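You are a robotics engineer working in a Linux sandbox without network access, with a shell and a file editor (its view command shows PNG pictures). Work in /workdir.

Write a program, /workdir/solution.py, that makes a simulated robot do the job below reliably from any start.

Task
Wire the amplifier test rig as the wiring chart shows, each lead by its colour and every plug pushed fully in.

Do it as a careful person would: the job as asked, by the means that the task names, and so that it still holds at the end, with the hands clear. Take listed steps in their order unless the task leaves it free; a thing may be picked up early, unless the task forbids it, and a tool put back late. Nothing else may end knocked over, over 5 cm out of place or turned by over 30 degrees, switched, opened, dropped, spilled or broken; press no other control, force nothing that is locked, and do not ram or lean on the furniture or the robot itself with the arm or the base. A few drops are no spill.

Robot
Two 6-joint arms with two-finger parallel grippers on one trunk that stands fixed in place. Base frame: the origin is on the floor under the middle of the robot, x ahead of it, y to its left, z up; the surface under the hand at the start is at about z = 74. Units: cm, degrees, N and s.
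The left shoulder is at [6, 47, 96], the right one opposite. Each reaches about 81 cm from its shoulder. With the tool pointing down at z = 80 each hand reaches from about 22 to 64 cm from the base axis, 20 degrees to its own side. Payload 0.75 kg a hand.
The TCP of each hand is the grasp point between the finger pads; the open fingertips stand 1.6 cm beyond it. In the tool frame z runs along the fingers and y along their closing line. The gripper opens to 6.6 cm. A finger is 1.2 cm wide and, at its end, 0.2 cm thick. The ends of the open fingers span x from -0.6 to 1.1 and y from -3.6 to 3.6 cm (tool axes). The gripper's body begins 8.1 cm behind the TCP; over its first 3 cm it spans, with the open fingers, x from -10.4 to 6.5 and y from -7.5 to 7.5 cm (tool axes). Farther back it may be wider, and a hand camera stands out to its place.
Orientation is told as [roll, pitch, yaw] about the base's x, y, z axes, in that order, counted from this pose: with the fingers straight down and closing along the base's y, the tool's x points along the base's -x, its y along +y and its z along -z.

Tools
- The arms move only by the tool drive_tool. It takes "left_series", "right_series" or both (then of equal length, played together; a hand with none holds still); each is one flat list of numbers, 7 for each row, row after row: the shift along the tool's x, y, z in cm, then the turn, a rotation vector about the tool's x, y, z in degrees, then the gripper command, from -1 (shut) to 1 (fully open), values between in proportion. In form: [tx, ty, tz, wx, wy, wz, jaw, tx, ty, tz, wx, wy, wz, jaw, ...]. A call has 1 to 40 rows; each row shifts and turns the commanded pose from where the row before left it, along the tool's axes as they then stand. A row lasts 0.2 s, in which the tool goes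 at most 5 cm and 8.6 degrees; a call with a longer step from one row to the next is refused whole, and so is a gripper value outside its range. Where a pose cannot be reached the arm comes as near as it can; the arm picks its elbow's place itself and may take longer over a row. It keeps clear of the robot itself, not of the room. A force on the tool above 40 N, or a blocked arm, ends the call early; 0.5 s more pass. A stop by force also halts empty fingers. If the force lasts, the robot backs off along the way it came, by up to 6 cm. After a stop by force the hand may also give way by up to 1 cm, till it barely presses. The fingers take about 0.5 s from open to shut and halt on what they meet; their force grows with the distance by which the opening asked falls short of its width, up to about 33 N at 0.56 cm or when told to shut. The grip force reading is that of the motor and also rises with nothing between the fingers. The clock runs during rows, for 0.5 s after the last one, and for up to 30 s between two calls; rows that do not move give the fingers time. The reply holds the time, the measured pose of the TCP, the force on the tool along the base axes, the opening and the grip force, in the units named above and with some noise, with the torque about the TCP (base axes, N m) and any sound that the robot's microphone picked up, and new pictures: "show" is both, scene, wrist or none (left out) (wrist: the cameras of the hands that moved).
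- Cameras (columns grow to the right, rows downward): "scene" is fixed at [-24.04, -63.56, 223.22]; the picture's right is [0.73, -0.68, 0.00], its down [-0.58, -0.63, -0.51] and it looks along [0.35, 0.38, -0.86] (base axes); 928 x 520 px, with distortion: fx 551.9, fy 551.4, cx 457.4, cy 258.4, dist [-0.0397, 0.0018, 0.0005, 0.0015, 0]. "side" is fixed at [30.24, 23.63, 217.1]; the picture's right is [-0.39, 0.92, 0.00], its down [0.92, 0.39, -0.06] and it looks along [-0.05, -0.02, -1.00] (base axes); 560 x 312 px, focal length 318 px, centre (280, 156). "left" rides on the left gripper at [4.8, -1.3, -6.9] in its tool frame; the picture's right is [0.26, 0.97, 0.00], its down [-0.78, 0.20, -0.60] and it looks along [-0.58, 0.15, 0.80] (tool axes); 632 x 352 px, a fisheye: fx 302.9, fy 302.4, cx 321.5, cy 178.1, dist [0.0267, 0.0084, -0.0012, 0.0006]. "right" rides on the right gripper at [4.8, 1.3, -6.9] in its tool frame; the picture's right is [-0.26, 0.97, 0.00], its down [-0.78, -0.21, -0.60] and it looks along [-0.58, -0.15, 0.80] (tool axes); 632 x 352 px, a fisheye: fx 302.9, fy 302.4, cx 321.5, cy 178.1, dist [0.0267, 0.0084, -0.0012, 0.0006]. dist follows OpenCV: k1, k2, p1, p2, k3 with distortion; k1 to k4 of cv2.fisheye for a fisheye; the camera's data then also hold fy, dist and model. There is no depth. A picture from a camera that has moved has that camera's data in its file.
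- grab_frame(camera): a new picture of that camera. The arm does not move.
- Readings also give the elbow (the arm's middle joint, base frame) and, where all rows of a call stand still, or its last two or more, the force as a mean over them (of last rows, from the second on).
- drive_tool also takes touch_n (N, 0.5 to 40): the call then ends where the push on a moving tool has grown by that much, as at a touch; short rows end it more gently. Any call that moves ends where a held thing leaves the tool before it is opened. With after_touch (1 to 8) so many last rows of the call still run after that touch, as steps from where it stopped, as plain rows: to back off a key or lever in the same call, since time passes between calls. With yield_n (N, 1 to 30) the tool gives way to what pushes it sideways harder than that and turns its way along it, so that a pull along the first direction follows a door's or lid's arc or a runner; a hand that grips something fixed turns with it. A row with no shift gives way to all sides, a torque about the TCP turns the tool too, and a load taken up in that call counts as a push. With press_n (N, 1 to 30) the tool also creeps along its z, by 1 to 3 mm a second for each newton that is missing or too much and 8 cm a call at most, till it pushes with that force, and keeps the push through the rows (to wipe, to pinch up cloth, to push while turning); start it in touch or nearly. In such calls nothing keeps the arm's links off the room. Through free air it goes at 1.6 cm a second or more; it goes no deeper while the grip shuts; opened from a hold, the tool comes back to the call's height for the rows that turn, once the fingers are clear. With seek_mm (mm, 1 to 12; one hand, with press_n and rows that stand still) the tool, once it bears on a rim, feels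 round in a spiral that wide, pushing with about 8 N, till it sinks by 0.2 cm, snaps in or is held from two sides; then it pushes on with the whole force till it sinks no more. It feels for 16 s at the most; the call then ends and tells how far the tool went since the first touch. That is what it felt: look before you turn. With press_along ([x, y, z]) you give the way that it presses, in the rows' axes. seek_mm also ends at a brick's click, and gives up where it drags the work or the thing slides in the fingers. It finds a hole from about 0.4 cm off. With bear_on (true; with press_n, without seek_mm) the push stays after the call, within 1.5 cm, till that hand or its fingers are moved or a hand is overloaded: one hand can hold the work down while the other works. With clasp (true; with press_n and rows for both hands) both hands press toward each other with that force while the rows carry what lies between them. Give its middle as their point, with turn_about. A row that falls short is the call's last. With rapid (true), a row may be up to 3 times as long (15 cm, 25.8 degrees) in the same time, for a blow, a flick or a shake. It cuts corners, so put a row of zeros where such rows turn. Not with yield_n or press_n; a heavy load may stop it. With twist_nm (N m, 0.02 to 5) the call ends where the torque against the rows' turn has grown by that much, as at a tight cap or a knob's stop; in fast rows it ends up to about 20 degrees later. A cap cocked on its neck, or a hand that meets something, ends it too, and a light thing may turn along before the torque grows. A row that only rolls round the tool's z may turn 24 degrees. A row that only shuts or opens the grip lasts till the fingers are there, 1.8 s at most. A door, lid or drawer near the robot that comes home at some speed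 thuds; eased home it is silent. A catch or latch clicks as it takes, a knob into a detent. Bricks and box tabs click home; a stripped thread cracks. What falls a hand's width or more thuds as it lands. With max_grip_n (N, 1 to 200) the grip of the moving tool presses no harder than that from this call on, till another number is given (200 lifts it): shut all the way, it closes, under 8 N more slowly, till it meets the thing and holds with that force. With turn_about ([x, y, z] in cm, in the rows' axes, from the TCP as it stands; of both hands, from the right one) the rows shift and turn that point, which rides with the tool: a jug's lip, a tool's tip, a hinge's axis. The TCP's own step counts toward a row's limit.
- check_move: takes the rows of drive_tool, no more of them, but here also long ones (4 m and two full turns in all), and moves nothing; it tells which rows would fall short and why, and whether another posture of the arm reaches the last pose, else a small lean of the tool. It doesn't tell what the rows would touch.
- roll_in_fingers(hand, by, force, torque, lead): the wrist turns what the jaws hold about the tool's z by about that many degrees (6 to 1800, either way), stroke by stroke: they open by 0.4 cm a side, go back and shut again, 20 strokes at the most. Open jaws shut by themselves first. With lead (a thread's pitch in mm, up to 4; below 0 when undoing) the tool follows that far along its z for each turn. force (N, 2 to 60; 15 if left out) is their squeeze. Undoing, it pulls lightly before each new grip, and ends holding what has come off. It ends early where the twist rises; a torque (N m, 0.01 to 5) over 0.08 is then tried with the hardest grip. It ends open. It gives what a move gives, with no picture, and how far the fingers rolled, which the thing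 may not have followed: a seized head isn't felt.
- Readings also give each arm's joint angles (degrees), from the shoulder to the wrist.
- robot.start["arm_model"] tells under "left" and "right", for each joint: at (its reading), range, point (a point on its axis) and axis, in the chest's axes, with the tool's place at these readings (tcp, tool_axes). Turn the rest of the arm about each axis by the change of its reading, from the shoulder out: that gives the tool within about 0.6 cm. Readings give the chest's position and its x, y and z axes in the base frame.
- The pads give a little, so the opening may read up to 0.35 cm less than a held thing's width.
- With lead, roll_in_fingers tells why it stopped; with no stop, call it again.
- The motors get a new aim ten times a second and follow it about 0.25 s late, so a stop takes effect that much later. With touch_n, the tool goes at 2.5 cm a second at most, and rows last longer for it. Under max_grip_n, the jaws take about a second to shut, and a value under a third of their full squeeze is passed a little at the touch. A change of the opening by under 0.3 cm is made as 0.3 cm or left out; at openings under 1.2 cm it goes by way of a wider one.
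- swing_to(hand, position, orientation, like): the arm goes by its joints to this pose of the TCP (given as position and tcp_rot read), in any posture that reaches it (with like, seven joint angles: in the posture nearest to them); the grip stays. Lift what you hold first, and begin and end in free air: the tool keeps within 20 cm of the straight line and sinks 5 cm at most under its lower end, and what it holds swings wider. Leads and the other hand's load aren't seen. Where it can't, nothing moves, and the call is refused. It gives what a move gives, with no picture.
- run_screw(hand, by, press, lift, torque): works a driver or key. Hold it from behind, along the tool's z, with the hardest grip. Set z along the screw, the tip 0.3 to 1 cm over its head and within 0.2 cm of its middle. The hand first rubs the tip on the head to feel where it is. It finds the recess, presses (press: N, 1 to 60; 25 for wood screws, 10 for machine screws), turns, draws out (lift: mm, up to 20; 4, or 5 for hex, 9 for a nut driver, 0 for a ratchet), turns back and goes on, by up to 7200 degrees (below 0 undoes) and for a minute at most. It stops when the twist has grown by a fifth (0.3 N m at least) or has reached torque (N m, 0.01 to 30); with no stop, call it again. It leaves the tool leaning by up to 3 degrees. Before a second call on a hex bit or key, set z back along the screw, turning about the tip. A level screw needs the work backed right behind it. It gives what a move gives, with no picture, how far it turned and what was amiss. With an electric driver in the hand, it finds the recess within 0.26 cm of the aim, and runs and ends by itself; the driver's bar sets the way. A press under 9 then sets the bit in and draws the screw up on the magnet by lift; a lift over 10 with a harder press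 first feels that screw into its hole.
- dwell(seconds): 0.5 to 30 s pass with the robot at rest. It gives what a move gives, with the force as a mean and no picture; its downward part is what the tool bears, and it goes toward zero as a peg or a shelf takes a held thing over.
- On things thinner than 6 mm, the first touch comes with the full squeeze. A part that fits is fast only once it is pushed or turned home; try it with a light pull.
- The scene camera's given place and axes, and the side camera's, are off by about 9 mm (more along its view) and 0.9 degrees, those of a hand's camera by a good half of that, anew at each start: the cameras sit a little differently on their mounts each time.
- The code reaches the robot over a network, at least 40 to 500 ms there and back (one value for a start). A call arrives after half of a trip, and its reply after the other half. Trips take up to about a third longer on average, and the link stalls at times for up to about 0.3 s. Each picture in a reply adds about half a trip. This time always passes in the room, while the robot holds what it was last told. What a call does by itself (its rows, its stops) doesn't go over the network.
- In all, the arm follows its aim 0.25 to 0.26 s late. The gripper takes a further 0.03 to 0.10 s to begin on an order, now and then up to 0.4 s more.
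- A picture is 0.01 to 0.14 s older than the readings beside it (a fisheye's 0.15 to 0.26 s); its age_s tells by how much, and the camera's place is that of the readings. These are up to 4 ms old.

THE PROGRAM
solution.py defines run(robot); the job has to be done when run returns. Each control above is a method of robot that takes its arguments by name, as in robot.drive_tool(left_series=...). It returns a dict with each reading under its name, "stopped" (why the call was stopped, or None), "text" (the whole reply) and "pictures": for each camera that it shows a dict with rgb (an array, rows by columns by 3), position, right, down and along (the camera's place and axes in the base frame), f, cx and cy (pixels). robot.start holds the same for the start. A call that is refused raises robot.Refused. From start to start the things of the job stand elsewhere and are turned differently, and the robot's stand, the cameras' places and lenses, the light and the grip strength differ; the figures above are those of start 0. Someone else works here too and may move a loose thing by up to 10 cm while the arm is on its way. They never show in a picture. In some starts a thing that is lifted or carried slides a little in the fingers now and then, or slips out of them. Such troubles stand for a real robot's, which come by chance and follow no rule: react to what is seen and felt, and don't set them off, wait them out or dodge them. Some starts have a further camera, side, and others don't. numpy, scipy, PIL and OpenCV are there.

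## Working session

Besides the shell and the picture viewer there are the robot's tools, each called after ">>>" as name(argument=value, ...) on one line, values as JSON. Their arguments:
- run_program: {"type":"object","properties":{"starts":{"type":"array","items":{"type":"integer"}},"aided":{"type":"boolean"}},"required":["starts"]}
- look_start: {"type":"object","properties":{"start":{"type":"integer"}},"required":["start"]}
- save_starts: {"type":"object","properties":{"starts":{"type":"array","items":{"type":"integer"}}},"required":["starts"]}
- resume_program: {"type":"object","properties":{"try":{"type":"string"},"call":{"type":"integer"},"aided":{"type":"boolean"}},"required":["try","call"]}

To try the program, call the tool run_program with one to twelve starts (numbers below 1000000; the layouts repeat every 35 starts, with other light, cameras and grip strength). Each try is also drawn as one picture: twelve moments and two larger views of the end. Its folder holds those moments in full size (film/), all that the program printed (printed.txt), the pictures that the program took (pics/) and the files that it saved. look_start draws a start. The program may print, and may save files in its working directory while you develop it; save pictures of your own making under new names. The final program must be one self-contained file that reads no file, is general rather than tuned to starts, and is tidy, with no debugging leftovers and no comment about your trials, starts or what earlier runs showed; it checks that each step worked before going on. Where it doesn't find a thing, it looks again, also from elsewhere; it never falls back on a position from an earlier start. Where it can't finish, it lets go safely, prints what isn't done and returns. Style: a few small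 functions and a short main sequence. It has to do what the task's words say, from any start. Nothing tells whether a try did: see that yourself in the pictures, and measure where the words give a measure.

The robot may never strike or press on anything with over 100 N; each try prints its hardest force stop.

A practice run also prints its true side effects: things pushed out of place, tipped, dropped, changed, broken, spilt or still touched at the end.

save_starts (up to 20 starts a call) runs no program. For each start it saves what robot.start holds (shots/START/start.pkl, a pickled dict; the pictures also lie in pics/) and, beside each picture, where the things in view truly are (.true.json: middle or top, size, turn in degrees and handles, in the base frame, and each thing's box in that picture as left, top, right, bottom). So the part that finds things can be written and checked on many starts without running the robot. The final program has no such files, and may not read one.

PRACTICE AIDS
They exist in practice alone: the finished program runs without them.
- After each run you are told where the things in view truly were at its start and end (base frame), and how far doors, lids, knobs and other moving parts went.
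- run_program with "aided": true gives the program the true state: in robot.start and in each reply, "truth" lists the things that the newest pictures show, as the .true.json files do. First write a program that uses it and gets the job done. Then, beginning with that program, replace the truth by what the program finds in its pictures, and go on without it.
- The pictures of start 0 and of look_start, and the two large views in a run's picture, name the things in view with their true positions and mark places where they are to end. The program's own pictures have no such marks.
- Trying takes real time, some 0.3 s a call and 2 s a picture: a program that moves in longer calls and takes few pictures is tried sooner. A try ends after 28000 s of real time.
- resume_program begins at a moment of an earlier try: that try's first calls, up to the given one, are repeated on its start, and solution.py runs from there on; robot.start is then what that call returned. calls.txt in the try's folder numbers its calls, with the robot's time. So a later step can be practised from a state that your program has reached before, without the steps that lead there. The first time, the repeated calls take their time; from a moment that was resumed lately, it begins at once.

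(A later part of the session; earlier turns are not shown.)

```bash
cd /workdir && cat src/10_geometry.py src/20_edges.py src/30_plugs.py
```

```text
"""Wire the amplifier test rig with two soft arms and their hand cameras.

The rig stands loose and slides before a plug goes home. It is therefore slid to where one hand
can hold it from behind while the other presses the plugs in, side by side, and then put back.
Poses are 4 x 4 matrices, in cm. Rig frame: origin on the table under the middle of the front
faces, x into the sockets, z up. Plug frame: origin at the body's rear shoulder, x to the pin.
"""
from collections import namedtuple
from contextlib import suppress
from itertools import compress, product

import cv2
import numpy as np
from numpy.linalg import inv, norm
from scipy.optimize import least_squares
from scipy.spatial.transform import Rotation

TABLE = 74.0
SOCKET_Z = 4.24
SOCKETS = {'supply -': 31.72, 'supply +': 27.31, '10A': 17.99, 'COM': 13.98, 'DC +': 6.55, 'DC -': 2.97,
           'IN': -1.24, 'SPK +': -5.42, 'SPK -': -9.02, 'OUT': -17.22, 'speaker +': -27.48,
           'speaker -': -31.48}
CHART = {'yellow': ('COM', 'DC +'), 'red': ('supply +', '10A'), 'black': ('supply -', 'DC -'),
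         'green': ('OUT', 'IN'), 'blue': ('speaker +', 'SPK +'), 'white': ('speaker -', 'SPK -')}
# Left side, right side, top, back and colour of each unit on the rig's board.
UNITS = [(35.5, 23.53, 8.16, 10.56, (150, 145, 128)), (20.74, 11.21, 6.18, 10.72, (45, 43, 42)),
         (8.7, -11.19, 6.18, 9.84, (45, 43, 42)), (-13.7, -20.67, 6.14, 10.0, (150, 145, 128)),
         (-23.52, -35.4, 8.14, 10.7, (135, 100, 55))]


class Hitch(Exception):
    """A step that went wrong."""


# ---------------------------------------------------------------- geometry

def unit(v):
    return v / (norm(v, axis=-1, keepdims=True) + 1e-12)


def pose(position=(0, 0, 0), roll=0, pitch=0, yaw=0):
    T = np.eye(4)
    T[:3, :3] = Rotation.from_euler('xyz', [roll, pitch, yaw], degrees=True).as_matrix()
    T[:3, 3] = position
    return T


def hand(position, roll=0, pitch=0, yaw=0):
    """A tool pose, with the angles counted from fingers straight down."""
    return pose(position, roll, pitch, yaw) @ np.diag([-1., 1, -1, 1])


def heading(T):
    return np.degrees(np.arctan2(T[1, 0], T[0, 0]))


def facing(tool):
    """The yaw of a tool that points roughly down."""
    return heading(tool @ pose(yaw=90)) - 90


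def shifted(T, x=0, y=0, z=0):
    return pose((x, y, z)) @ T


def placed(T, points):
    return np.asarray(points, float) @ T[:3, :3].T + T[:3, 3]


def nudged(T, step):
    """T shifted by step[:3] and turned about its own origin by the rotation vector step[3:]."""
    T = T.copy()
    T[:3, :3] = cv2.Rodrigues(step[3:])[0] @ T[:3, :3]
    T[:3, 3] += step[:3]
    return T


def difference(A, B):
    """The step that takes B to A."""
    return np.r_[A[:3, 3] - B[:3, 3], Rotation.from_matrix(A[:3, :3] @ B[:3, :3].T).as_rotvec()]


def level(T, height):
    """T laid flat at that height."""
    return pose((*T[:2, 3], height), yaw=heading(T))


def wrapped(angle):
    return (angle + 180) % 360 - 180


def grid(*axes):
    return np.stack(np.meshgrid(*axes, indexing='ij'), -1)


# ---------------------------------------------------------------- pictures and edge models

def tones(rgb):
    """Log brightness and two log colour differences: their changes do not depend on the light."""
    mix = np.array([[1 / 3, 1 / 3, 1 / 3], [1, 0, -1], [.5, -1, .5]], np.float32)
    return np.log(np.asarray(rgb, np.float32) + 25) @ mix.T


def sample(image, uv):
    maps = uv.astype(np.float32).reshape(-1, uv.shape[-2], 2)
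    return cv2.remap(image, maps, None, cv2.INTER_LINEAR).reshape(*uv.shape[:-1], -1)


class View:
    """A hand camera's picture; `free` marks the pixels that the fingers do not cover."""

    def __init__(self, picture, opening):
        self.lens, self.opening = picture, opening
        self.tones = tones(picture['rgb'])
        self.free = np.pad(np.ones(np.subtract(self.tones.shape[:2], 8), np.float32), 4)

    def pixels(self, points):
        """Fisheye projection of points given in the camera's frame."""
        radius = np.hypot(points[..., 0], points[..., 1]) + 1e-9
        angle, k = np.arctan2(radius, points[..., 2]), self.lens['dist']
        scale = angle * np.polyval([*k[::-1], 1], angle * angle) / radius
        return (points[..., :2] * scale[..., None] * (self.lens['f'], self.lens['fy'])
                + (self.lens['cx'], self.lens['cy']))

    def slopes(self, blur):
        smooth = cv2.GaussianBlur(self.tones, (0, 0), blur)
        return [cv2.Sobel(smooth, -1, *axis, scale=1 / 8) * self.free[..., None]
                for axis in ((1, 0), (0, 1))]

    def cover(self, corners):
        """Mark the convex body with these corners (camera frame) as hiding what lies behind it."""
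        mixes = np.concatenate([corners * s + corners[:, None] * (1 - s) for s in (0, .25, .5)])
        outline = cv2.convexHull(self.pixels(mixes.reshape(-1, 3)).astype(np.int32))
        cv2.fillPoly(self.free, [outline], 0)
        cv2.polylines(self.free, [outline], True, 0, 5)

    def cover_fingers(self, mount):
        tip = [(-.17, 0, 1.6), (.78, 0, 1.6), (.78, .2, 1.6)]
        waist = [(-1.3, .3, -1.3), (1, .4, -2.4), (1.6, 1.9, -2.5)]
        root = [(-4.4, 2, -15), (-1.3, 1, -8.4), (1, 3.9, -3.8), (2.5, 3.1, -4.9), (-6, 4.5, -7.4)]
        for side in (1, -1):
            for part in (tip + waist, waist + root):
                self.cover(placed(inv(mount), np.add(part, (0, self.opening / 2, 0)) * (1, side, 1)))


def line(a, b, outward, change=(0, 0, 0), spacing=.4):
    """Edge samples: point, tangent, outward direction, change of tones outward (0: unknown)."""
    a, b = np.array(a, float), np.array(b, float)
    count = max(2, int(norm(b - a) / spacing))
    return [[a + (b - a) * (i + .5) / count, unit(b - a), outward, change] for i in range(count)]


def ring(y, radius, change, count=20):
    spokes = [np.array([0, np.cos(a), np.sin(a)]) for a in np.arange(count) * 2 * np.pi / count]
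    return [[(-.05, y, SOCKET_Z) + radius * s, np.cross((1, 0, 0), s), s, change] for s in spokes]


def rig_edges():
    mat, wood, table, rim = tones([(100, 108, 116), (125, 97, 58), (190, 180, 165), (150, 146, 132)])
    red, black, dark, lid, board = tones([(150, 30, 30), (33, 32, 30), (45, 43, 42), (68, 65, 63), (40, 90, 170)])
    edges = line((-.9, 37.55, 1.06), (-.9, -37.55, 1.06), (-1, 0, 0), wood - mat, .6)
    edges += line((-1.22, 38, 0), (-1.22, -38, 0), (-1, 0, -1), table - wood, .6)
    edges += line((.96, 7.77, 6.31), (.96, -10.23, 6.31), (-1, 0, 0), lid - board, .6)
    for side, y in ((1, 7.77), (-1, -10.23)):
        edges += line((-.9, 37.55 * side, 1.06), (3, 37.55 * side, 1.06), (0, side, 0), wood - mat)
        edges += line((.96, y, 6.31), (6, y, 6.31), (0, side, 0), lid - board)
    for left, right, top, back, colour in UNITS:
        edges += line((0, left, 1.06), (0, right, 1.06), (-1, 0, -1), mat - tones(colour))
        edges += line((0, left, top), (0, right, top), (1, 0, 1), tones(np.multiply(colour, 1.5)) - tones(colour))
        edges += line((back, left, top), (back, right, top), (1, 0, 0), spacing=.6)
        for side, y in ((1, left), (-1, right)):
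            edges += line((0, y, 1.06), (0, y, top), (0, side, 0), spacing=.3)
            edges += line((0, y, top), (back, y, top), (0, side, 0), spacing=.8)
    for name, y in SOCKETS.items():
        if name in ('IN', 'OUT'):
            edges += ring(y, .23, (1, 0, 0), 10)
        if name[-1] in '+A':
            edges += ring(y, .68, rim - red)
        elif -12 < y < 20:
            edges += ring(y, .92, dark - rim)
        elif name != 'OUT':
            edges += ring(y, .69, rim - black)
    return np.array(edges)


def finger_edges(opening):
    edges = []
    for side in (1, -1):
        corners = [(-1.476, .354, -2), (-.173, 0, 1.59), (.776, 0, 1.6), (.776, .203, 1.6), (1.31, 1.319, -1)]
        corners = np.add(corners, (0, opening / 2, 0)) * (1, side, 1)
        for i, outward in ((0, (-1, -side, 0)), (1, (0, -side, 1)), (3, (1, side, 1))):
            edges += line(corners[i], corners[i + 1], outward, (1, 0, 0), .09)
    return np.array(edges)


RIG_EDGES = rig_edges()
Fit = namedtuple('Fit', 'score matched visible to_camera pivot certainty')


def project_edges(view, edges, to_camera):
    """Pixels and picture normals of edge samples."""
    uv, along, outward = (view.pixels(placed(to_camera, edges[:, 0] + offset))
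                          for offset in (0, .01 * edges[:, 1], .01 * edges[:, 2]))
    normal = unit(along - uv)[:, ::-1] * (1, -1)
    return uv, normal * np.sign(((outward - uv) * normal).sum(1, keepdims=True))


def edge_response(slopes, uv, normal, change):
    """Contrast across each edge sample at the pixels uv, and its likeness (0..1) to that edge."""
    gx, gy = sample(slopes[0], uv), sample(slopes[1], uv)
    across = gx * normal[:, None, :1] + gy * normal[:, None, 1:]
    size = np.sqrt((gx ** 2 + gy ** 2).sum(-1)) + 1e-9
    contrast = np.where(change.any(1)[:, None], (across * unit(change)[:, None]).sum(-1), norm(across, axis=-1))
    return contrast, np.clip(contrast / size, 0, 1) ** 4 * size / (size + .02)


def edge_offsets(slopes, uv, normal, change, reach):
    """Distance along the normal to the best matching picture edge, and that match's quality."""
    steps = np.arange(-reach - 1, reach + 1.01, .5)
    contrast, like = edge_response(slopes, uv[:, None] + steps[:, None] * normal[:, None], normal, change)
    before, here, after = contrast[:, :-2], contrast[:, 1:-1], contrast[:, 2:]
    merit = ((here > before) & (here >= after) & (here > .012)) * like[:, 1:-1]
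    best = np.arange(len(uv)), (merit * np.exp(-.5 * (steps[1:-1] / reach) ** 2)).argmax(1)
    bend = np.minimum(before[best] - 2 * here[best] + after[best], -1e-9)
    offset = steps[1:-1][best[1]] + np.clip((before[best] - after[best]) / bend, -1, 1) / 4
    return offset, np.where(merit[best] > .3, merit[best], 0)


def refine(view, slopes, edges, to_camera, guess, spread, pivot, reaches=(9, 6, 4, 3, 2, 2)):
    """Slide a model onto the picture's edges, held near the guess (both: model to camera)."""
    pivot = pose(pivot)
    prior = 1 / np.r_[spread[:3], np.radians(spread[3:])] ** 2
    for reach in reaches:
        uv, normal = project_edges(view, edges, to_camera)
        offset, quality = edge_offsets(slopes, uv, normal, edges[:, 3], reach)
        pull = np.stack([((view.pixels(placed(to_camera, edges[:, 0] + 1e-3 * e)) - uv) * normal).sum(1)
                         for e in np.eye(3)], 1) / 1e-3
        J = np.c_[pull, np.cross(edges[:, 0] - pivot[:3, 3], pull)]
        drift, step = difference(inv(guess) @ to_camera @ pivot, pivot), np.zeros(6)
        for tolerance in (1, .6, .35, .35):
            weight = quality / (1 + ((offset - J @ step) / (reach * tolerance)) ** 2) ** 2
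            certainty = J.T @ (J * weight[:, None]) / 4
            step = np.linalg.solve(certainty + np.diag(prior), J.T @ (weight * offset) / 4 - prior * drift)
        to_camera = to_camera @ nudged(pivot, step) @ inv(pivot)
    score = weight.sum() - prior @ (drift + step) ** 2 / 2
    return Fit(score, weight, sample(view.free, uv)[:, 0], to_camera, pivot, certainty)


def share(fit):
    """How much of the model's visible edges was found in the picture."""
    return fit.matched.sum() / max(fit.visible.sum(), 60)


def fit_model(view, edges, guess, span, spread, yaws=(0,)):
    """The model's best fit within shifts of `span` round the guess."""
    distance = norm(placed(guess, edges[:, 0]), axis=1)
    edges, cell = edges[distance < distance.min() + 30], np.percentile(distance, 15) / 60
    shifts = grid(*[np.linspace(-s, s, 2 * round(s / cell / k) + 1) * (s > cell * k / 2)
                    for s, k in zip(span, (1, 1, 2))]).reshape(-1, 3)
    coarse, few, trials = view.slopes(3), edges[::1 + len(edges) // 250], []
    for yaw in yaws:
        turned = guess @ pose(yaw=yaw)
        normal = project_edges(view, few, turned)[1]
        merit = np.concatenate([
            edge_response(coarse, view.pixels(placed(turned, few[:, :1] + part)), normal, few[:, 3])[1].sum(0)
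            for part in np.array_split(shifts, 1 + len(shifts) // 500)])
        for _ in range(6):
            best = merit.argmax()
            trials.append((merit[best], turned @ pose(shifts[best])))
            merit[norm(shifts - shifts[best], axis=1) < 3.1 * cell] = -1
    fine = view.slopes(1)
    starts = [guess] + [T for _, T in sorted(trials, key=lambda t: -t[0])[:7]]
    pivot = placed(inv(guess), (0, 0, 12))
    return max((refine(view, fine, edges, T, guess, spread, pivot) for T in starts), key=lambda fit: fit.score)


# ---------------------------------------------------------------- finding plugs

PIXEL, RADIUS = .1, .55
# Tones of each lead and of a gilt pin against the table top.
LOOKS = {'black': (-.95, -.04, .02), 'red': (-.58, .8, .4), 'yellow': (-.27, .92, -.33),
         'green': (-.53, -.13, -.41), 'blue': (-.45, -.8, .06), 'white': (.18, -.03, 0), 'pin': (-.3, .25, -.08)}
Plug = namedtuple('Plug', 'score colour pose')


def patch(xs, ys):
    """Points that fill the range xs at the distances ys on both sides of a plug's axis."""
    return grid(np.arange(xs[0], xs[1] + .01, .15), np.r_[ys, np.negative(ys)]).reshape(-1, 2)


BODY, TAIL, PIN = patch((.08, 2.7), (.1, .3, .45)), patch((-1.2, -.15), (.05,)), patch((3, 4.1), (.05,))
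BESIDE, JAWS = patch((0, 2.7), (.7, .9, 1.1)), patch((.3, 2.1), (.85, 1.1, 1.35))
ENDS = np.r_[patch((2.85, 3.5), (.3, .45)), patch((-.75, -.15), (.5, .65)), patch((4.6, 5), (.1,))]


def likeness(contrast, colour):
    """How much (0..1) each pixel's contrast with the table is that of the colour."""
    weights = (1, 1.5, 2) if colour in ('black', 'white') else (.35, 1, 1.5)
    look, contrast = np.multiply(LOOKS[colour], weights), contrast * weights
    along = contrast @ unit(look)
    across = norm(contrast - along[..., None] * unit(look), axis=-1)
    return (np.clip(along / norm(look) * 2.5 - .8, 0, 1)
            * np.clip(2 - across / (.05 + .25 * np.abs(along)), 0, 1)).astype(np.float32)


def table_contrast(view, corner, size):
    """The picture redrawn at the height of a lying plug's axis, as contrast with the table round about."""
    axes = [c + np.arange(0, s, PIXEL) for c, s in zip(corner, size)]
    points = placed(inv(view.camera), grid(*axes, [TABLE + RADIUS])[:, :, 0])
    uv = view.pixels(points)
    image, seen = sample(view.tones, uv), (sample(view.free, uv)[..., 0] > .9) & (norm(points, axis=-1) < 48)
    sparse = np.pad(np.where(seen[..., None], image, np.inf)[3::6, 3::6], ((5, 5), (5, 5), (0, 0)), 'edge')
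    windows = np.lib.stride_tricks.sliding_window_view(sparse, (11, 11), (0, 1))
    ranked = np.sort(windows.reshape(*windows.shape[:3], -1))
    rank = (np.isfinite(ranked).sum(-1) * (.6, .5, .5)).astype(int)
    table = np.nan_to_num(np.take_along_axis(ranked, rank[..., None], -1)[..., 0], posinf=0)
    return (image - cv2.resize(table.astype(np.float32), image.shape[1::-1])) * seen[..., None], seen


def plug_edges(colour, eye):
    """A plug's outline as seen from `eye`, in parts: two sides, the front, two pin sides, the tail."""
    facing, change = np.arctan2(eye[2], eye[1]), np.negative(LOOKS[colour])

    def spoke(turn):
        return np.array([0, np.cos(facing + turn), np.sin(facing + turn)])

    def flank(side, x0, r0, x1, r1, change):
        out = spoke(side * np.arccos(r0 / np.hypot(*eye[1:])))
        return line((x0, 0, 0) + r0 * out, (x1, 0, 0) + r1 * out, out, change, .2)

    rim = [spoke(turn + np.pi * (eye[0] > 2.7)) for turn in (-1.1, -.9, -.7, -.5, .5, .7, .9, 1.1)]
    front = [[(2.7, 0, 0) + .56 * s, np.cross((1, 0, 0), s), (1, 0, 0), change] for s in rim]
    return ([flank(side, 0, .56, 2.7, .56, change) for side in (1, -1)] + [front]
            + [flank(side, 3.1, .2, 4.11, .2, (0, 0, 0)) for side in (1, -1)]
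            + [flank(1, -1, .22, -.15, .37, change) + flank(-1, -1, .22, -.15, .37, change)])


def fit_plug(view, slopes, colour, guess, spread):
    """The plug's pose near the guess, and how well each part of its outline shows."""
    to_camera = inv(view.camera) @ guess
    parts = plug_edges(colour, inv(to_camera)[:3, 3])
    reach = max(2, 55 / norm(to_camera[:3, 3]))
    fit = refine(view, slopes, np.concatenate(parts), to_camera, to_camera, spread, (1.35, 0, 0), (2 * reach, reach, reach))
    shown = [part.mean() for part in np.split(fit.matched, np.cumsum([len(part) for part in parts])[:-1])]
    return view.camera @ fit.to_camera, np.array(shown)


def coverage(image, points, poses):
    """An image's mean over a plug's points, for plugs with their middles and headings at `poses`."""
    c, s = np.cos(np.radians(poses[:, 2:])), np.sin(np.radians(poses[:, 2:]))
    x, y = points[:, 0] - 1.35, points[:, 1]
    uv = np.stack([poses[:, 1:2] + s * x + c * y, poses[:, :1] + c * x - s * y], -1) / PIXEL
    return sample(image.astype(np.float32, copy=False), uv).mean((1, 2))


def plug_shapes(own, pin):
    """Score, middle and heading of each plug-shaped patch in the images of lead and pin colour."""
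    def best_of(poses):
        poses = poses.reshape(-1, 3)
        merit = sum(weight * coverage(image, points, poses) for weight, image, points in (
            (1, own, BODY), (.3, own, TAIL), (.3, pin, PIN), (-.7, own, BESIDE), (-.5, own, ENDS)))
        return merit.max() / 1.6, poses[merit.argmax()]

    blobs = cv2.GaussianBlur(own, (0, 0), 4) - cv2.GaussianBlur(own, (0, 0), 14)
    peaks = np.argwhere((blobs > .25) & (blobs == cv2.dilate(blobs, np.ones((11, 11)))))
    coarse, fine = np.linspace(-.75, .75, 7), np.linspace(-.2, .2, 5)
    for peak in sorted(peaks, key=lambda p: -blobs[tuple(p)])[:25]:
        _, rough = best_of(grid(coarse, coarse, np.arange(0, 360, 12)) + (*peak * PIXEL, 0))
        yield best_of(grid(fine, fine, np.arange(-9, 10, 3)) + rough)


def find_plugs(view, colours, middle, reach):
    """Plugs of these colours lying on the table within `reach` of `middle`, the freest first."""
    corner = np.subtract(middle[:2], reach + 4)
    contrast, seen = table_contrast(view, corner, (2 * reach + 8,) * 2)
    slopes, clutter, plugs = view.slopes(.8), norm(contrast, axis=-1) > .3, []
    for colour in colours:
        own = likeness(contrast, colour)
        pin = likeness(contrast, 'pin') if colour != 'green' else np.clip(abs(contrast[..., 0]) * 5, 0, 1) * (1 - own)
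        for score, at in plug_shapes(own, pin):
            visible, body, tip, crowded = (coverage(image, points, at[None])[0] for image, points in (
                (seen, np.r_[BODY, PIN]), (own, BODY), (pin, PIN), (clutter, JAWS)))
            if score > .5 and visible > .9 and body > .6 and tip > .35:
                guess = pose((*corner + at[:2], TABLE + RADIUS), yaw=at[2]) @ pose((-1.35, 0, 0))
                plug, shown = fit_plug(view, slopes, colour, guess, (.3, .3, .01, .1, .1, 8))
                note('cand', colour, plug[:2, 3], heading(plug), 'score', score, body, tip, crowded, shown)
                if shown.mean() > .15:
                    plugs.append(Plug(score + shown.mean() - 2 * crowded, colour, level(plug, TABLE + RADIUS)))
    return sorted(plugs, key=lambda plug: -plug.score)
```

```bash
cd /workdir && cat src/40_arms.py src/50_rig.py
```

```text
# ---------------------------------------------------------------- arms

JOINTS = [0, 1, 3, 4, 5, 6]
STIFFNESS = np.array([310, 340, 600, 150, 250, 60]) / np.radians(1)
# Where friction leaves each joint beside its command, after rising and after falling.
LAG = np.radians([[-.25, -.37, -.3, -.5, -.3, -.3], [.25, 1.03, .56, .5, .3, .3]])


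class Arm:
    """A soft arm. `tool` is the true pose of its TCP: the read joints plus their `offsets`."""

    def __init__(self, robot, side):
        model, chest = robot.start['arm_model'][side], pose(robot.start['chest position'])
        chest[:3, :3] = np.transpose(robot.start['chest axes'])
        self.robot, self.side, self.sign = robot, side, 1 if side == 'left' else -1
        self.zero, self.limits = np.radians(model['at'])[JOINTS], np.radians(model['range'])[JOINTS]
        self.points = placed(chest, model['point'])[JOINTS]
        self.axes = unit(np.array(model['axis'])[JOINTS] @ chest[:3, :3].T)
        self.rest = chest @ pose(model['tcp'])
        self.rest[:3, :3] = Rotation.from_matrix(chest[:3, :3] @ np.transpose(model['tool_axes'])).as_matrix()
        self.offsets, self.lag, self.trail = np.zeros(6), LAG.copy(), np.zeros(6)
        self.mount, self.other, self.grip, self.jaws, self.adrift, self.snapped = None, None, None, 6.6, False, False
        self.read(robot.start)
        self.command = self.joints

    @property
    def tool(self):
        return self.forward(self.joints + self.offsets)[0]

    def read(self, reply):
        side = self.side
        self.opening, self.picture = reply[side + '_gripper_width'], reply.get('pictures', {}).get(side)
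        self.snapped |= 'snap' in (reply.get('heard') or '')
        self.joints = self.solve(hand(reply[side + '_position'], *reply[side + '_tcp_rot']),
                                 np.radians(reply[side + '_joint angles'])[JOINTS])

    def view(self):
        view = View(self.picture, self.opening)
        view.camera = self.tool @ self.mount
        view.cover_fingers(self.mount)
        return view

    def forward(self, joints):
        """Tool pose and Jacobian at these joint angles."""
        T, axes, points = np.eye(4), [], []
        for axis, point, angle in zip(self.axes, self.points, joints - self.zero):
            axes.append(T[:3, :3] @ axis)
            points.append(placed(T, point))
            step = np.eye(4)
            step[:3, :3] = cv2.Rodrigues(axis * angle)[0]
            step[:3, 3] = point - step[:3, :3] @ point
            T = T @ step
        T = T @ self.rest
        return T, np.c_[np.cross(axes, T[:3, 3] - points), axes].T

    def bearing(self, T):
        return np.degrees(np.arctan2(*(T[:2, 3] - self.points[0, :2])[::-1]))

    def coordinates(self, joints):
        """The tool's position, roll, pitch and yaw; the yaw follows the wrist without wrapping."""
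        T, turn = self.forward(joints)[0], np.degrees(joints[0] - joints[5]) * self.axes[0, 2]
        roll, pitch, yaw = Rotation.from_matrix((T @ hand((0, 0, 0)))[:3, :3]).as_euler('xyz', degrees=True)
        return np.r_[T[:3, 3], roll, pitch, turn + wrapped(yaw - turn)]

    def solve(self, T, joints=None):
        if joints is None:
            bearing, way = self.bearing(T), self.axes[0, 2]
            joints = np.radians([bearing * way, 10, 90, 0, 70, wrapped(bearing - facing(T)) * way])
        weights = np.repeat([1, 20], 3)
        for _ in range(40):
            here, J = self.forward(joints)
            miss, J = difference(T, here) * weights, J * weights[:, None]
            if norm(miss) < 1e-3:
                break
            step = np.linalg.solve(J.T @ J + .05 * np.eye(6), J.T @ miss)
            joints = joints + step * min(1, .3 / abs(step).max())
        return joints

    def reaches(self, T, elbow=35):
        """Whether the arm gets there with its elbow and its wrist still bent."""
        joints = self.solve(T)
        return (norm(difference(T, self.forward(joints)[0])) < .02
                and joints[2] > np.radians(elbow) and joints[4] * np.cos(joints[3]) > np.radians(13)
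                and np.all(abs(joints - self.limits.mean(1)) < np.ptp(self.limits, axis=1) / 2 - .05))

    def clears_body(self, T):
        """Whether the robot's own body leaves room for this pose."""
        rows = self.rows(self.solve(shifted(T, x=-.4, z=-.6)) - self.offsets, 4)
        return 'in reach' in self.robot.check_move(**{self.side + '_series': rows})['text']

    def command_for(self, goal, push):
        """Joint command that brings the tool to rest at the goal, or presses there with the force `push`."""
        joints = self.solve(goal) - self.offsets
        if push is not None:
            return joints - self.trail + self.forward(joints)[1][:3].T @ push / STIFFNESS
        if norm(goal[:3, 3] - self.tool[:3, 3]) > 10:
            self.lag = LAG.copy()
        joints[3:] = np.where(abs(joints - self.joints) < np.radians(.4), self.joints, joints)[3:]
        here, J = self.forward(joints + self.offsets)
        joints[:3] += np.linalg.lstsq(J[:3, :3], goal[:3, 3] - here[:3, 3], .05)[0]
        way = joints - self.joints
        return joints - np.select([way > 4e-4, way < -4e-4], self.lag, np.clip(self.joints - self.command, *self.lag))

    def learn_lag(self, before):
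        lag, way, middle = self.trail, self.joints - before, self.lag.mean(0)
        self.lag[0] = np.where((way > 4e-4) & (lag < middle) | (lag < self.lag[0]), lag, self.lag[0])
        self.lag[1] = np.where((way < -4e-4) & (lag > middle) | (lag > self.lag[1]), lag, self.lag[1])
        self.lag = np.clip(self.lag, 4 * LAG[0], 4 * LAG[1])

    def rows(self, command, count, hold=0):
        """Rows that lead straight from the present command to this one."""
        path = np.linspace(self.coordinates(self.command), self.coordinates(command), count + 1)
        poses = [hand(c[:3], *c[3:]) for c in path]
        steps = [difference(inv(a) @ b, np.eye(4)) for a, b in zip(poses, poses[1:])] + [np.zeros(6)] * hold
        return [float(v) for step in steps for v in (*step[:3], *np.degrees(step[3:]), self.jaws / 3.3 - 1)]

    def reset_command(self):
        """After a stop, tell the robot the commanded pose outright, so that later steps count from it."""
        if self.adrift:
            *position, roll, pitch, yaw = map(float, self.coordinates(self.command))
            with suppress(self.robot.Refused):
                self.read(self.robot.swing_to(hand=self.side, position=position, orientation=[roll, pitch, wrapped(yaw)],
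                                              like=np.insert(np.degrees(self.command), 2, 0).tolist()))
                self.adrift = False
                note('reset', self.side, np.degrees(self.joints - self.command))

    def go(self, goal, push=None, **options):
        move({self: goal}, {} if push is None else {self: push}, **options)

    def set_jaws(self, width):
        self.jaws = width
        drive({self: self.command}, hold=3)

    def holds(self):
        return self.jaws == 0 and .85 < self.opening < 1.15


def drive(commands, speed=4, hold=1, look=False):
    """Take the arms to these joint commands together."""
    ways = [arm.coordinates(command) - arm.coordinates(arm.command) for arm, command in commands.items()]
    count = int(max(max(norm(way[:3]) / speed, norm(way[3:]) / 6.5) for way in ways)) + 1
    series = {arm.side + '_series': arm.rows(command, count, hold + look) for arm, command in commands.items()}
    first = next(iter(commands))
    for row in range(0, count + hold + look, 40):
        reply = first.robot.drive_tool(show='wrist' if look and row + 40 > count + hold else 'none',
                                       **{key: rows[7 * row:7 * row + 280] for key, rows in series.items()})
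        short = 'out of reach' in reply['text']
        for arm in (first, first.other):
            arm.read(reply)
            if reply['stopped'] or short and arm in commands:
                arm.command, arm.adrift = arm.joints, True
        if reply['stopped'] or short:
            raise Hitch('the arm was stopped')
    for arm, command in commands.items():
        arm.command = command


def move(goals, pushes=(), speed=4, **options):
    """Take the tools to these true poses: through free air, or on the same way with `pushes` (N)."""
    pushes, before = dict(pushes), {arm: arm.joints for arm in goals}
    drive({arm: arm.command_for(goal, pushes.get(arm)) for arm, goal in goals.items()}, speed, **options)
    for arm in goals:
        note('move', arm.side[0], arm.coordinates(arm.joints + arm.offsets).round(1), 'err', difference(arm.tool, goals[arm]) * DEG, 'w', arm.opening, 'F', force(arm).round(), 'lag', np.degrees(arm.joints - arm.command).round(1))
        if arm not in pushes:
            arm.trail = arm.joints - arm.command
            if speed < 1:
                arm.learn_lag(before[arm])


def rise(*arms, height=13):
    """Lift the hands that are lower than that over the table."""
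    low = {arm: shifted(arm.tool, z=TABLE + height - arm.tool[2, 3]) for arm in arms if arm.tool[2, 3] < TABLE + height - 1.5}
    if low:
        move(low)
    for arm in arms:
        arm.reset_command()


def first_lean(arm, make, leans):
    """The first of the leans with which the arm reaches the pose `make(*lean)`."""
    for lean in leans:
        if arm.reaches(make(*lean)) and arm.clears_body(make(*lean)):
            return lean
    raise Hitch('a place is out of reach')


# ---------------------------------------------------------------- finding the rig

OFFSET_SPREAD = np.radians([.9, .4, .4, 2, 1.5, 1.5])
# Place before the rig and roll, pitch and yaw of the left hand; the right hand mirrors them.
SURVEY = [((-11, 22, 23), 0, -15, 0), ((-10, 26, 19), 0, -10, 35), ((-11, 21, 18), 0, -10, -45),
          ((-15, 17, 12), -15, -25, 0), ((-15, 45, 16), 0, -15, -60), ((-9, 32, 13), 10, -20, 0)]


class Bench:
    """The two arms, the rig's pose and the colour that sits in each socket."""

    def __init__(self, robot):
        self.arms = left, right = Arm(robot, 'left'), Arm(robot, 'right')
        left.other, right.other = right, left
        self.rig, self.home, self.plugged = pose((49, 0, TABLE)), None, {}


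def mirrored(arm, position, roll=0, pitch=0, yaw=0):
    return hand(np.multiply(position, (1, arm.sign, 1)), roll * arm.sign, pitch, yaw * arm.sign)


def find_mounts(arms):
    """Find each camera's true place on its hand from the outline of the open fingers."""
    fits = {arm: [] for arm in arms}
    for spot in ((27, 42, 98), (24, 30, 92), (27, 55, 94), (22, 36, 88)):
        move({arm: mirrored(arm, spot, pitch=5) for arm in arms}, look=True)
        for arm in arms:
            camera = pose(arm.picture['position'])
            camera[:3, :3] = np.transpose([arm.picture[axis] for axis in ('right', 'down', 'along')])
            fits[arm].append(fit_model(View(arm.picture, arm.opening), finger_edges(arm.opening),
                                       inv(camera) @ arm.tool, (1.8, 1.8, 1.8), (.7, .7, .7, .4, .4, .4)))
            arm.mount = inv(max(fits[arm], key=share).to_camera)
            note('mount', arm.side, share(fits[arm][-1]), arm.mount[:3, 3])
        if all(max(map(share, fits[arm])) > .62 for arm in arms):
            return


def fit_rig(view, guess, span, spread):
    yaws = np.linspace(-6, 6, 5) if span[1] > 5 else (0,)
    fit = fit_model(view, RIG_EDGES, inv(view.camera) @ guess, span, spread, yaws)
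    note('rigfit', span, fit.score, share(fit), difference(view.camera @ fit.to_camera, guess) * DEG)
    return fit if share(fit) > (.2 if span[1] > 2 else .12) and fit.score > 25 else None


def calibrate(bench, sightings):
    """Find the joint offsets and the rig's pose that explain all sightings (arm, joints, fit)."""
    slack = np.diag(np.repeat([.07, np.radians(.15)], 3) ** 2)
    weights = [inv(np.linalg.cholesky(inv(fit.certainty + 1e-2 * np.eye(6)) + slack)) for *_, fit in sightings]

    def misfit(x):
        bench.rig, terms = pose(x[:3], yaw=x[3]), [[(x[2] - TABLE) / .03]]
        for arm, offsets in zip(bench.arms, x[4:].reshape(2, 6)):
            arm.offsets = offsets * OFFSET_SPREAD
        for weight, (arm, joints, fit) in zip(weights, sightings):
            seen = arm.forward(joints + arm.offsets)[0] @ arm.mount @ fit.to_camera
            terms.append(weight @ difference(inv(seen) @ bench.rig @ fit.pivot, fit.pivot))
        return np.concatenate(terms + [x[4:]])

    guess = np.r_[bench.rig[:3, 3], heading(bench.rig), *(arm.offsets / OFFSET_SPREAD for arm in bench.arms)]
    misfit(least_squares(misfit, guess, loss='soft_l1', f_scale=2, ftol=1e-5, max_nfev=30).x)
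    note('calib', bench.rig[:3, 3], heading(bench.rig), *(np.degrees(a.offsets) for a in bench.arms), 'cost', norm(misfit(np.r_[bench.rig[:3, 3], heading(bench.rig), *(arm.offsets / OFFSET_SPREAD for arm in bench.arms)])) ** 2)


def survey(bench):
    """Look at the rig from several sides, which also shows each arm's joint offsets."""
    find_mounts(bench.arms)
    sightings = []
    for tried, (spot, *angles) in enumerate(SURVEY * 2, 1):
        spot = spot if sightings else (*spot[:2], 23)
        move({arm: bench.rig @ mirrored(arm, spot, *angles) for arm in bench.arms}, look=True)
        for arm in bench.arms:
            known = sum(seer is arm for seer, *_ in sightings)
            fit = (known and fit_rig(arm.view(), bench.rig, (2.5, 2.5, 1), (2, 2, 2, 4, 4, 4))
                   or fit_rig(arm.view(), bench.rig, (10, 16, 2), (8, 8, 3, 4, 4, 6)))
            if fit:
                sightings.append((arm, arm.joints, fit))
                calibrate(bench, sightings)
        if tried >= len(SURVEY) and all(sum(seer is arm for seer, *_ in sightings) > 3 for arm in bench.arms):
            bench.home = bench.rig
            return
    raise Hitch('the rig was not found')


def sight_rig(bench, arm, span=1.5):
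    """The rig's pose as this arm's newest picture shows it."""
    view = arm.view()
    fit = fit_rig(view, bench.rig, (span, span, 0), (span, span, .2, .25, .25, span))
    if not fit:
        raise Hitch('the rig is not in sight')
    bench.rig = level(view.camera @ fit.to_camera @ fit.pivot, TABLE) @ pose(-fit.pivot[:3, 3] * (1, 1, 0))
    return view.camera @ fit.to_camera


def locate_rig(bench, arm):
    """Look at the rig from above its front, and from further places if need be."""
    rise(*bench.arms)
    arm.jaws = 6.6
    for spot in ((-3, 24, 18), (-4, 32, 24), (4, 16, 24), (2, 42, 24)):
        arm.go(bench.rig @ mirrored(arm, spot), look=True)
        for span in (2.5, 12):
            with suppress(Hitch):
                return sight_rig(bench, arm, span)
    raise Hitch('the rig is lost from sight')


def park(*arms):
    rise(*arms)
    move({arm: mirrored(arm, (34, 45, 94), pitch=5) for arm in arms})


# ---------------------------------------------------------------- moving and holding the rig

def finger_at(rig, position, pitch, roll):
    """A tool pose at a place in the rig's frame, leaning back and then sideways."""
    return rig @ pose(position, roll=roll) @ hand((0, 0, 0), pitch=pitch)


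def rig_between(left, right, y):
    """The rig's pose with the fronts of its ends at these x."""
    return pose(((left + right) / 2, y, TABLE), yaw=np.degrees(np.arcsin((right - left) / 70)))


def ends_of(rig):
    return placed(rig, [(0, 35, 0), (0, -35, 0)])[:, 0]


def station(bench, arm):
    """Where the other arm can brace this arm's sockets; the far end stands before what lay beside it."""
    far = np.clip(bench.home[0, 3] - 17, 24, 36)
    return rig_between(*(min(36, far + 10), far)[::arm.sign], -14.5 * arm.sign)


def corner_covered(bench, arm):
    """Whether something lies against the board's back corner at this arm's end."""
    arm.jaws = 6.6
    arm.go(bench.rig @ mirrored(arm, (7, 39, 14), pitch=-10), look=True)
    view, patches = arm.view(), []
    for xs, ys in (((10, 12), (37.5, 38.3)), ((20, 28), (35, 40))):
        points = grid(np.linspace(*xs, 7), np.linspace(*ys, 7) * arm.sign, [1]).reshape(-1, 3)
        patches.append(np.median(sample(view.tones, view.pixels(placed(inv(view.camera) @ bench.rig, points))), 0))
    note('corner', arm.side, *patches)
    return patches[1][1] - patches[0][1] > .4


def free_corner(bench, arm):
    """Cloth that is caught at the board would go along with it: lift it out and lay it down beside."""
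    def at(*position):
        return bench.rig @ mirrored(arm, position, pitch=-20)

    for _ in range(3):
        with suppress(Hitch):
            rise(arm)
            if not corner_covered(bench, arm):
                return
            arm.go(at(12, 42.5, 10))
            arm.go(at(12, 42.5, 2.2), speed=2)
            arm.go(at(12, 42.5, 1.6), push=(0, 0, -3), speed=.5)
            arm.set_jaws(0)
            arm.go(at(13, 51, 12), speed=2)
            arm.go(at(13, 45.3, 3), speed=2)
        arm.set_jaws(3)


def contact(bench, arm, where):
    """A place on the end unit for the shut fingers: the tool's pose and the way out, in the rig's frame."""
    def touch(pitch, roll):
        spot = {'back': (12, 33.3, 8), 'front': (-1.15 - pitch / 33, 34, 7.6), 'side': (5.4, 36.3, 7)}[where]
        return finger_at(np.eye(4), np.multiply(spot, (1, arm.sign, 1)), pitch, -roll * arm.sign)

    out = {'back': (1, 0, 0), 'front': (-1, 0, 0), 'side': (0, arm.sign, 0)}[where]
    leans = {'back': product((20, 10), (-25, -15)), 'front': product([0], (-15, -5, 5, 12)),
             'side': product((25, 35), (-5, 10))}[where]
    lean = first_lean(arm, lambda *lean: bench.rig @ pose(out) @ touch(*lean), [lean[::-1] for lean in leans])
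    return touch(*lean), np.array(out)


def shove(bench, arms, where, goal):
    """Slide the rig to the goal with fingers at the back, front or side of these arms' end units."""
    def poses(rig, gap, up=0):
        return {arm: rig @ pose(gap * out + (0, 0, up)) @ touch for arm, (touch, out) in contacts.items()}

    park(*bench.arms)
    contacts, start = {arm: contact(bench, arm, where) for arm in arms}, bench.rig
    for arm in arms:
        arm.jaws = 0
    for gap, up in ((-1 if where == 'back' else 1.3, 6), (1.3, 2.6), (1.3, 0)):
        move(poses(start, gap, up))
    move(poses(start, .4), speed=.5)
    bench.rig = goal
    move(poses(goal, 0), {arm: (-11 if where == 'side' else -5.5) * goal[:3, :3] @ out for arm, (_, out) in contacts.items()}, speed=1.3)
    move(poses(goal, 1.3), speed=1.5)
    move(poses(goal, 1, 6))


def slide_rig(bench, goal):
    """Bring the rig to the goal: first nearer, then sideways, then away, looking after each shove."""
    for _ in range(12):
        ends, wanted, y = ends_of(bench.rig), ends_of(goal), bench.rig[1, 3]
        aside, away = goal[1, 3] - y, wanted - ends
        note('slide miss', away, aside)
        if min(away) < -1.5:
            arms, where, ends = list(compress(bench.arms, away < -.5)), 'back', np.minimum(ends, wanted)
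        elif abs(aside) > 1.2:
            arms, where, y = [bench.arms[int(aside > 0)]], 'side', goal[1, 3]
        elif max(away) > 1.8:
            arms, where, ends = list(compress(bench.arms, away > 1)), 'front', np.maximum(ends, wanted)
        else:
            return
        with suppress(Hitch):
            shove(bench, arms, where, rig_between(*ends, y))
        locate_rig(bench, arms[-int(y < 0)])
    raise Hitch('the rig could not be moved')


def brace(bench, arm, socket):
    """Set the shut fingers behind the rig, beside the socket or as near to it as the arm reaches."""
    def hook(y, back, gap=0, z=5.6):
        return finger_at(bench.rig, (back + 1.65 + gap, y, z), -12, -30 * arm.sign)

    spots = [(y, back) for left, right, _, back, _ in UNITS[1:-1] for y in np.linspace(right, left, 9) + arm.sign * .5
             if (y - SOCKETS[socket]) * arm.sign > 8 and right + .4 < y < left - .4]
    y, back = first_lean(arm, lambda *spot: hook(*spot, 1), sorted(spots, key=lambda spot: spot[0] * arm.sign))
    arm.jaws = 0
    arm.go(shifted(hook(y, back, -1, 13), y=5 * arm.sign))
    arm.go(shifted(hook(y, back, .7, 8), y=arm.sign))
    arm.go(hook(y, back, .7))
    arm.go(hook(y, back, .2), speed=.5)
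    arm.go(hook(y, back), push=(-2, 0, 0), speed=.5)
    note('brace', y, placed(inv(bench.rig), arm.tool[:3, 3]) - (back + 1.65, y, 5.6), force(arm).round())
    if norm(arm.tool[:3, 3] - hook(y, back)[:3, 3]) > 1.5:
        raise Hitch('the rig is not held')
```

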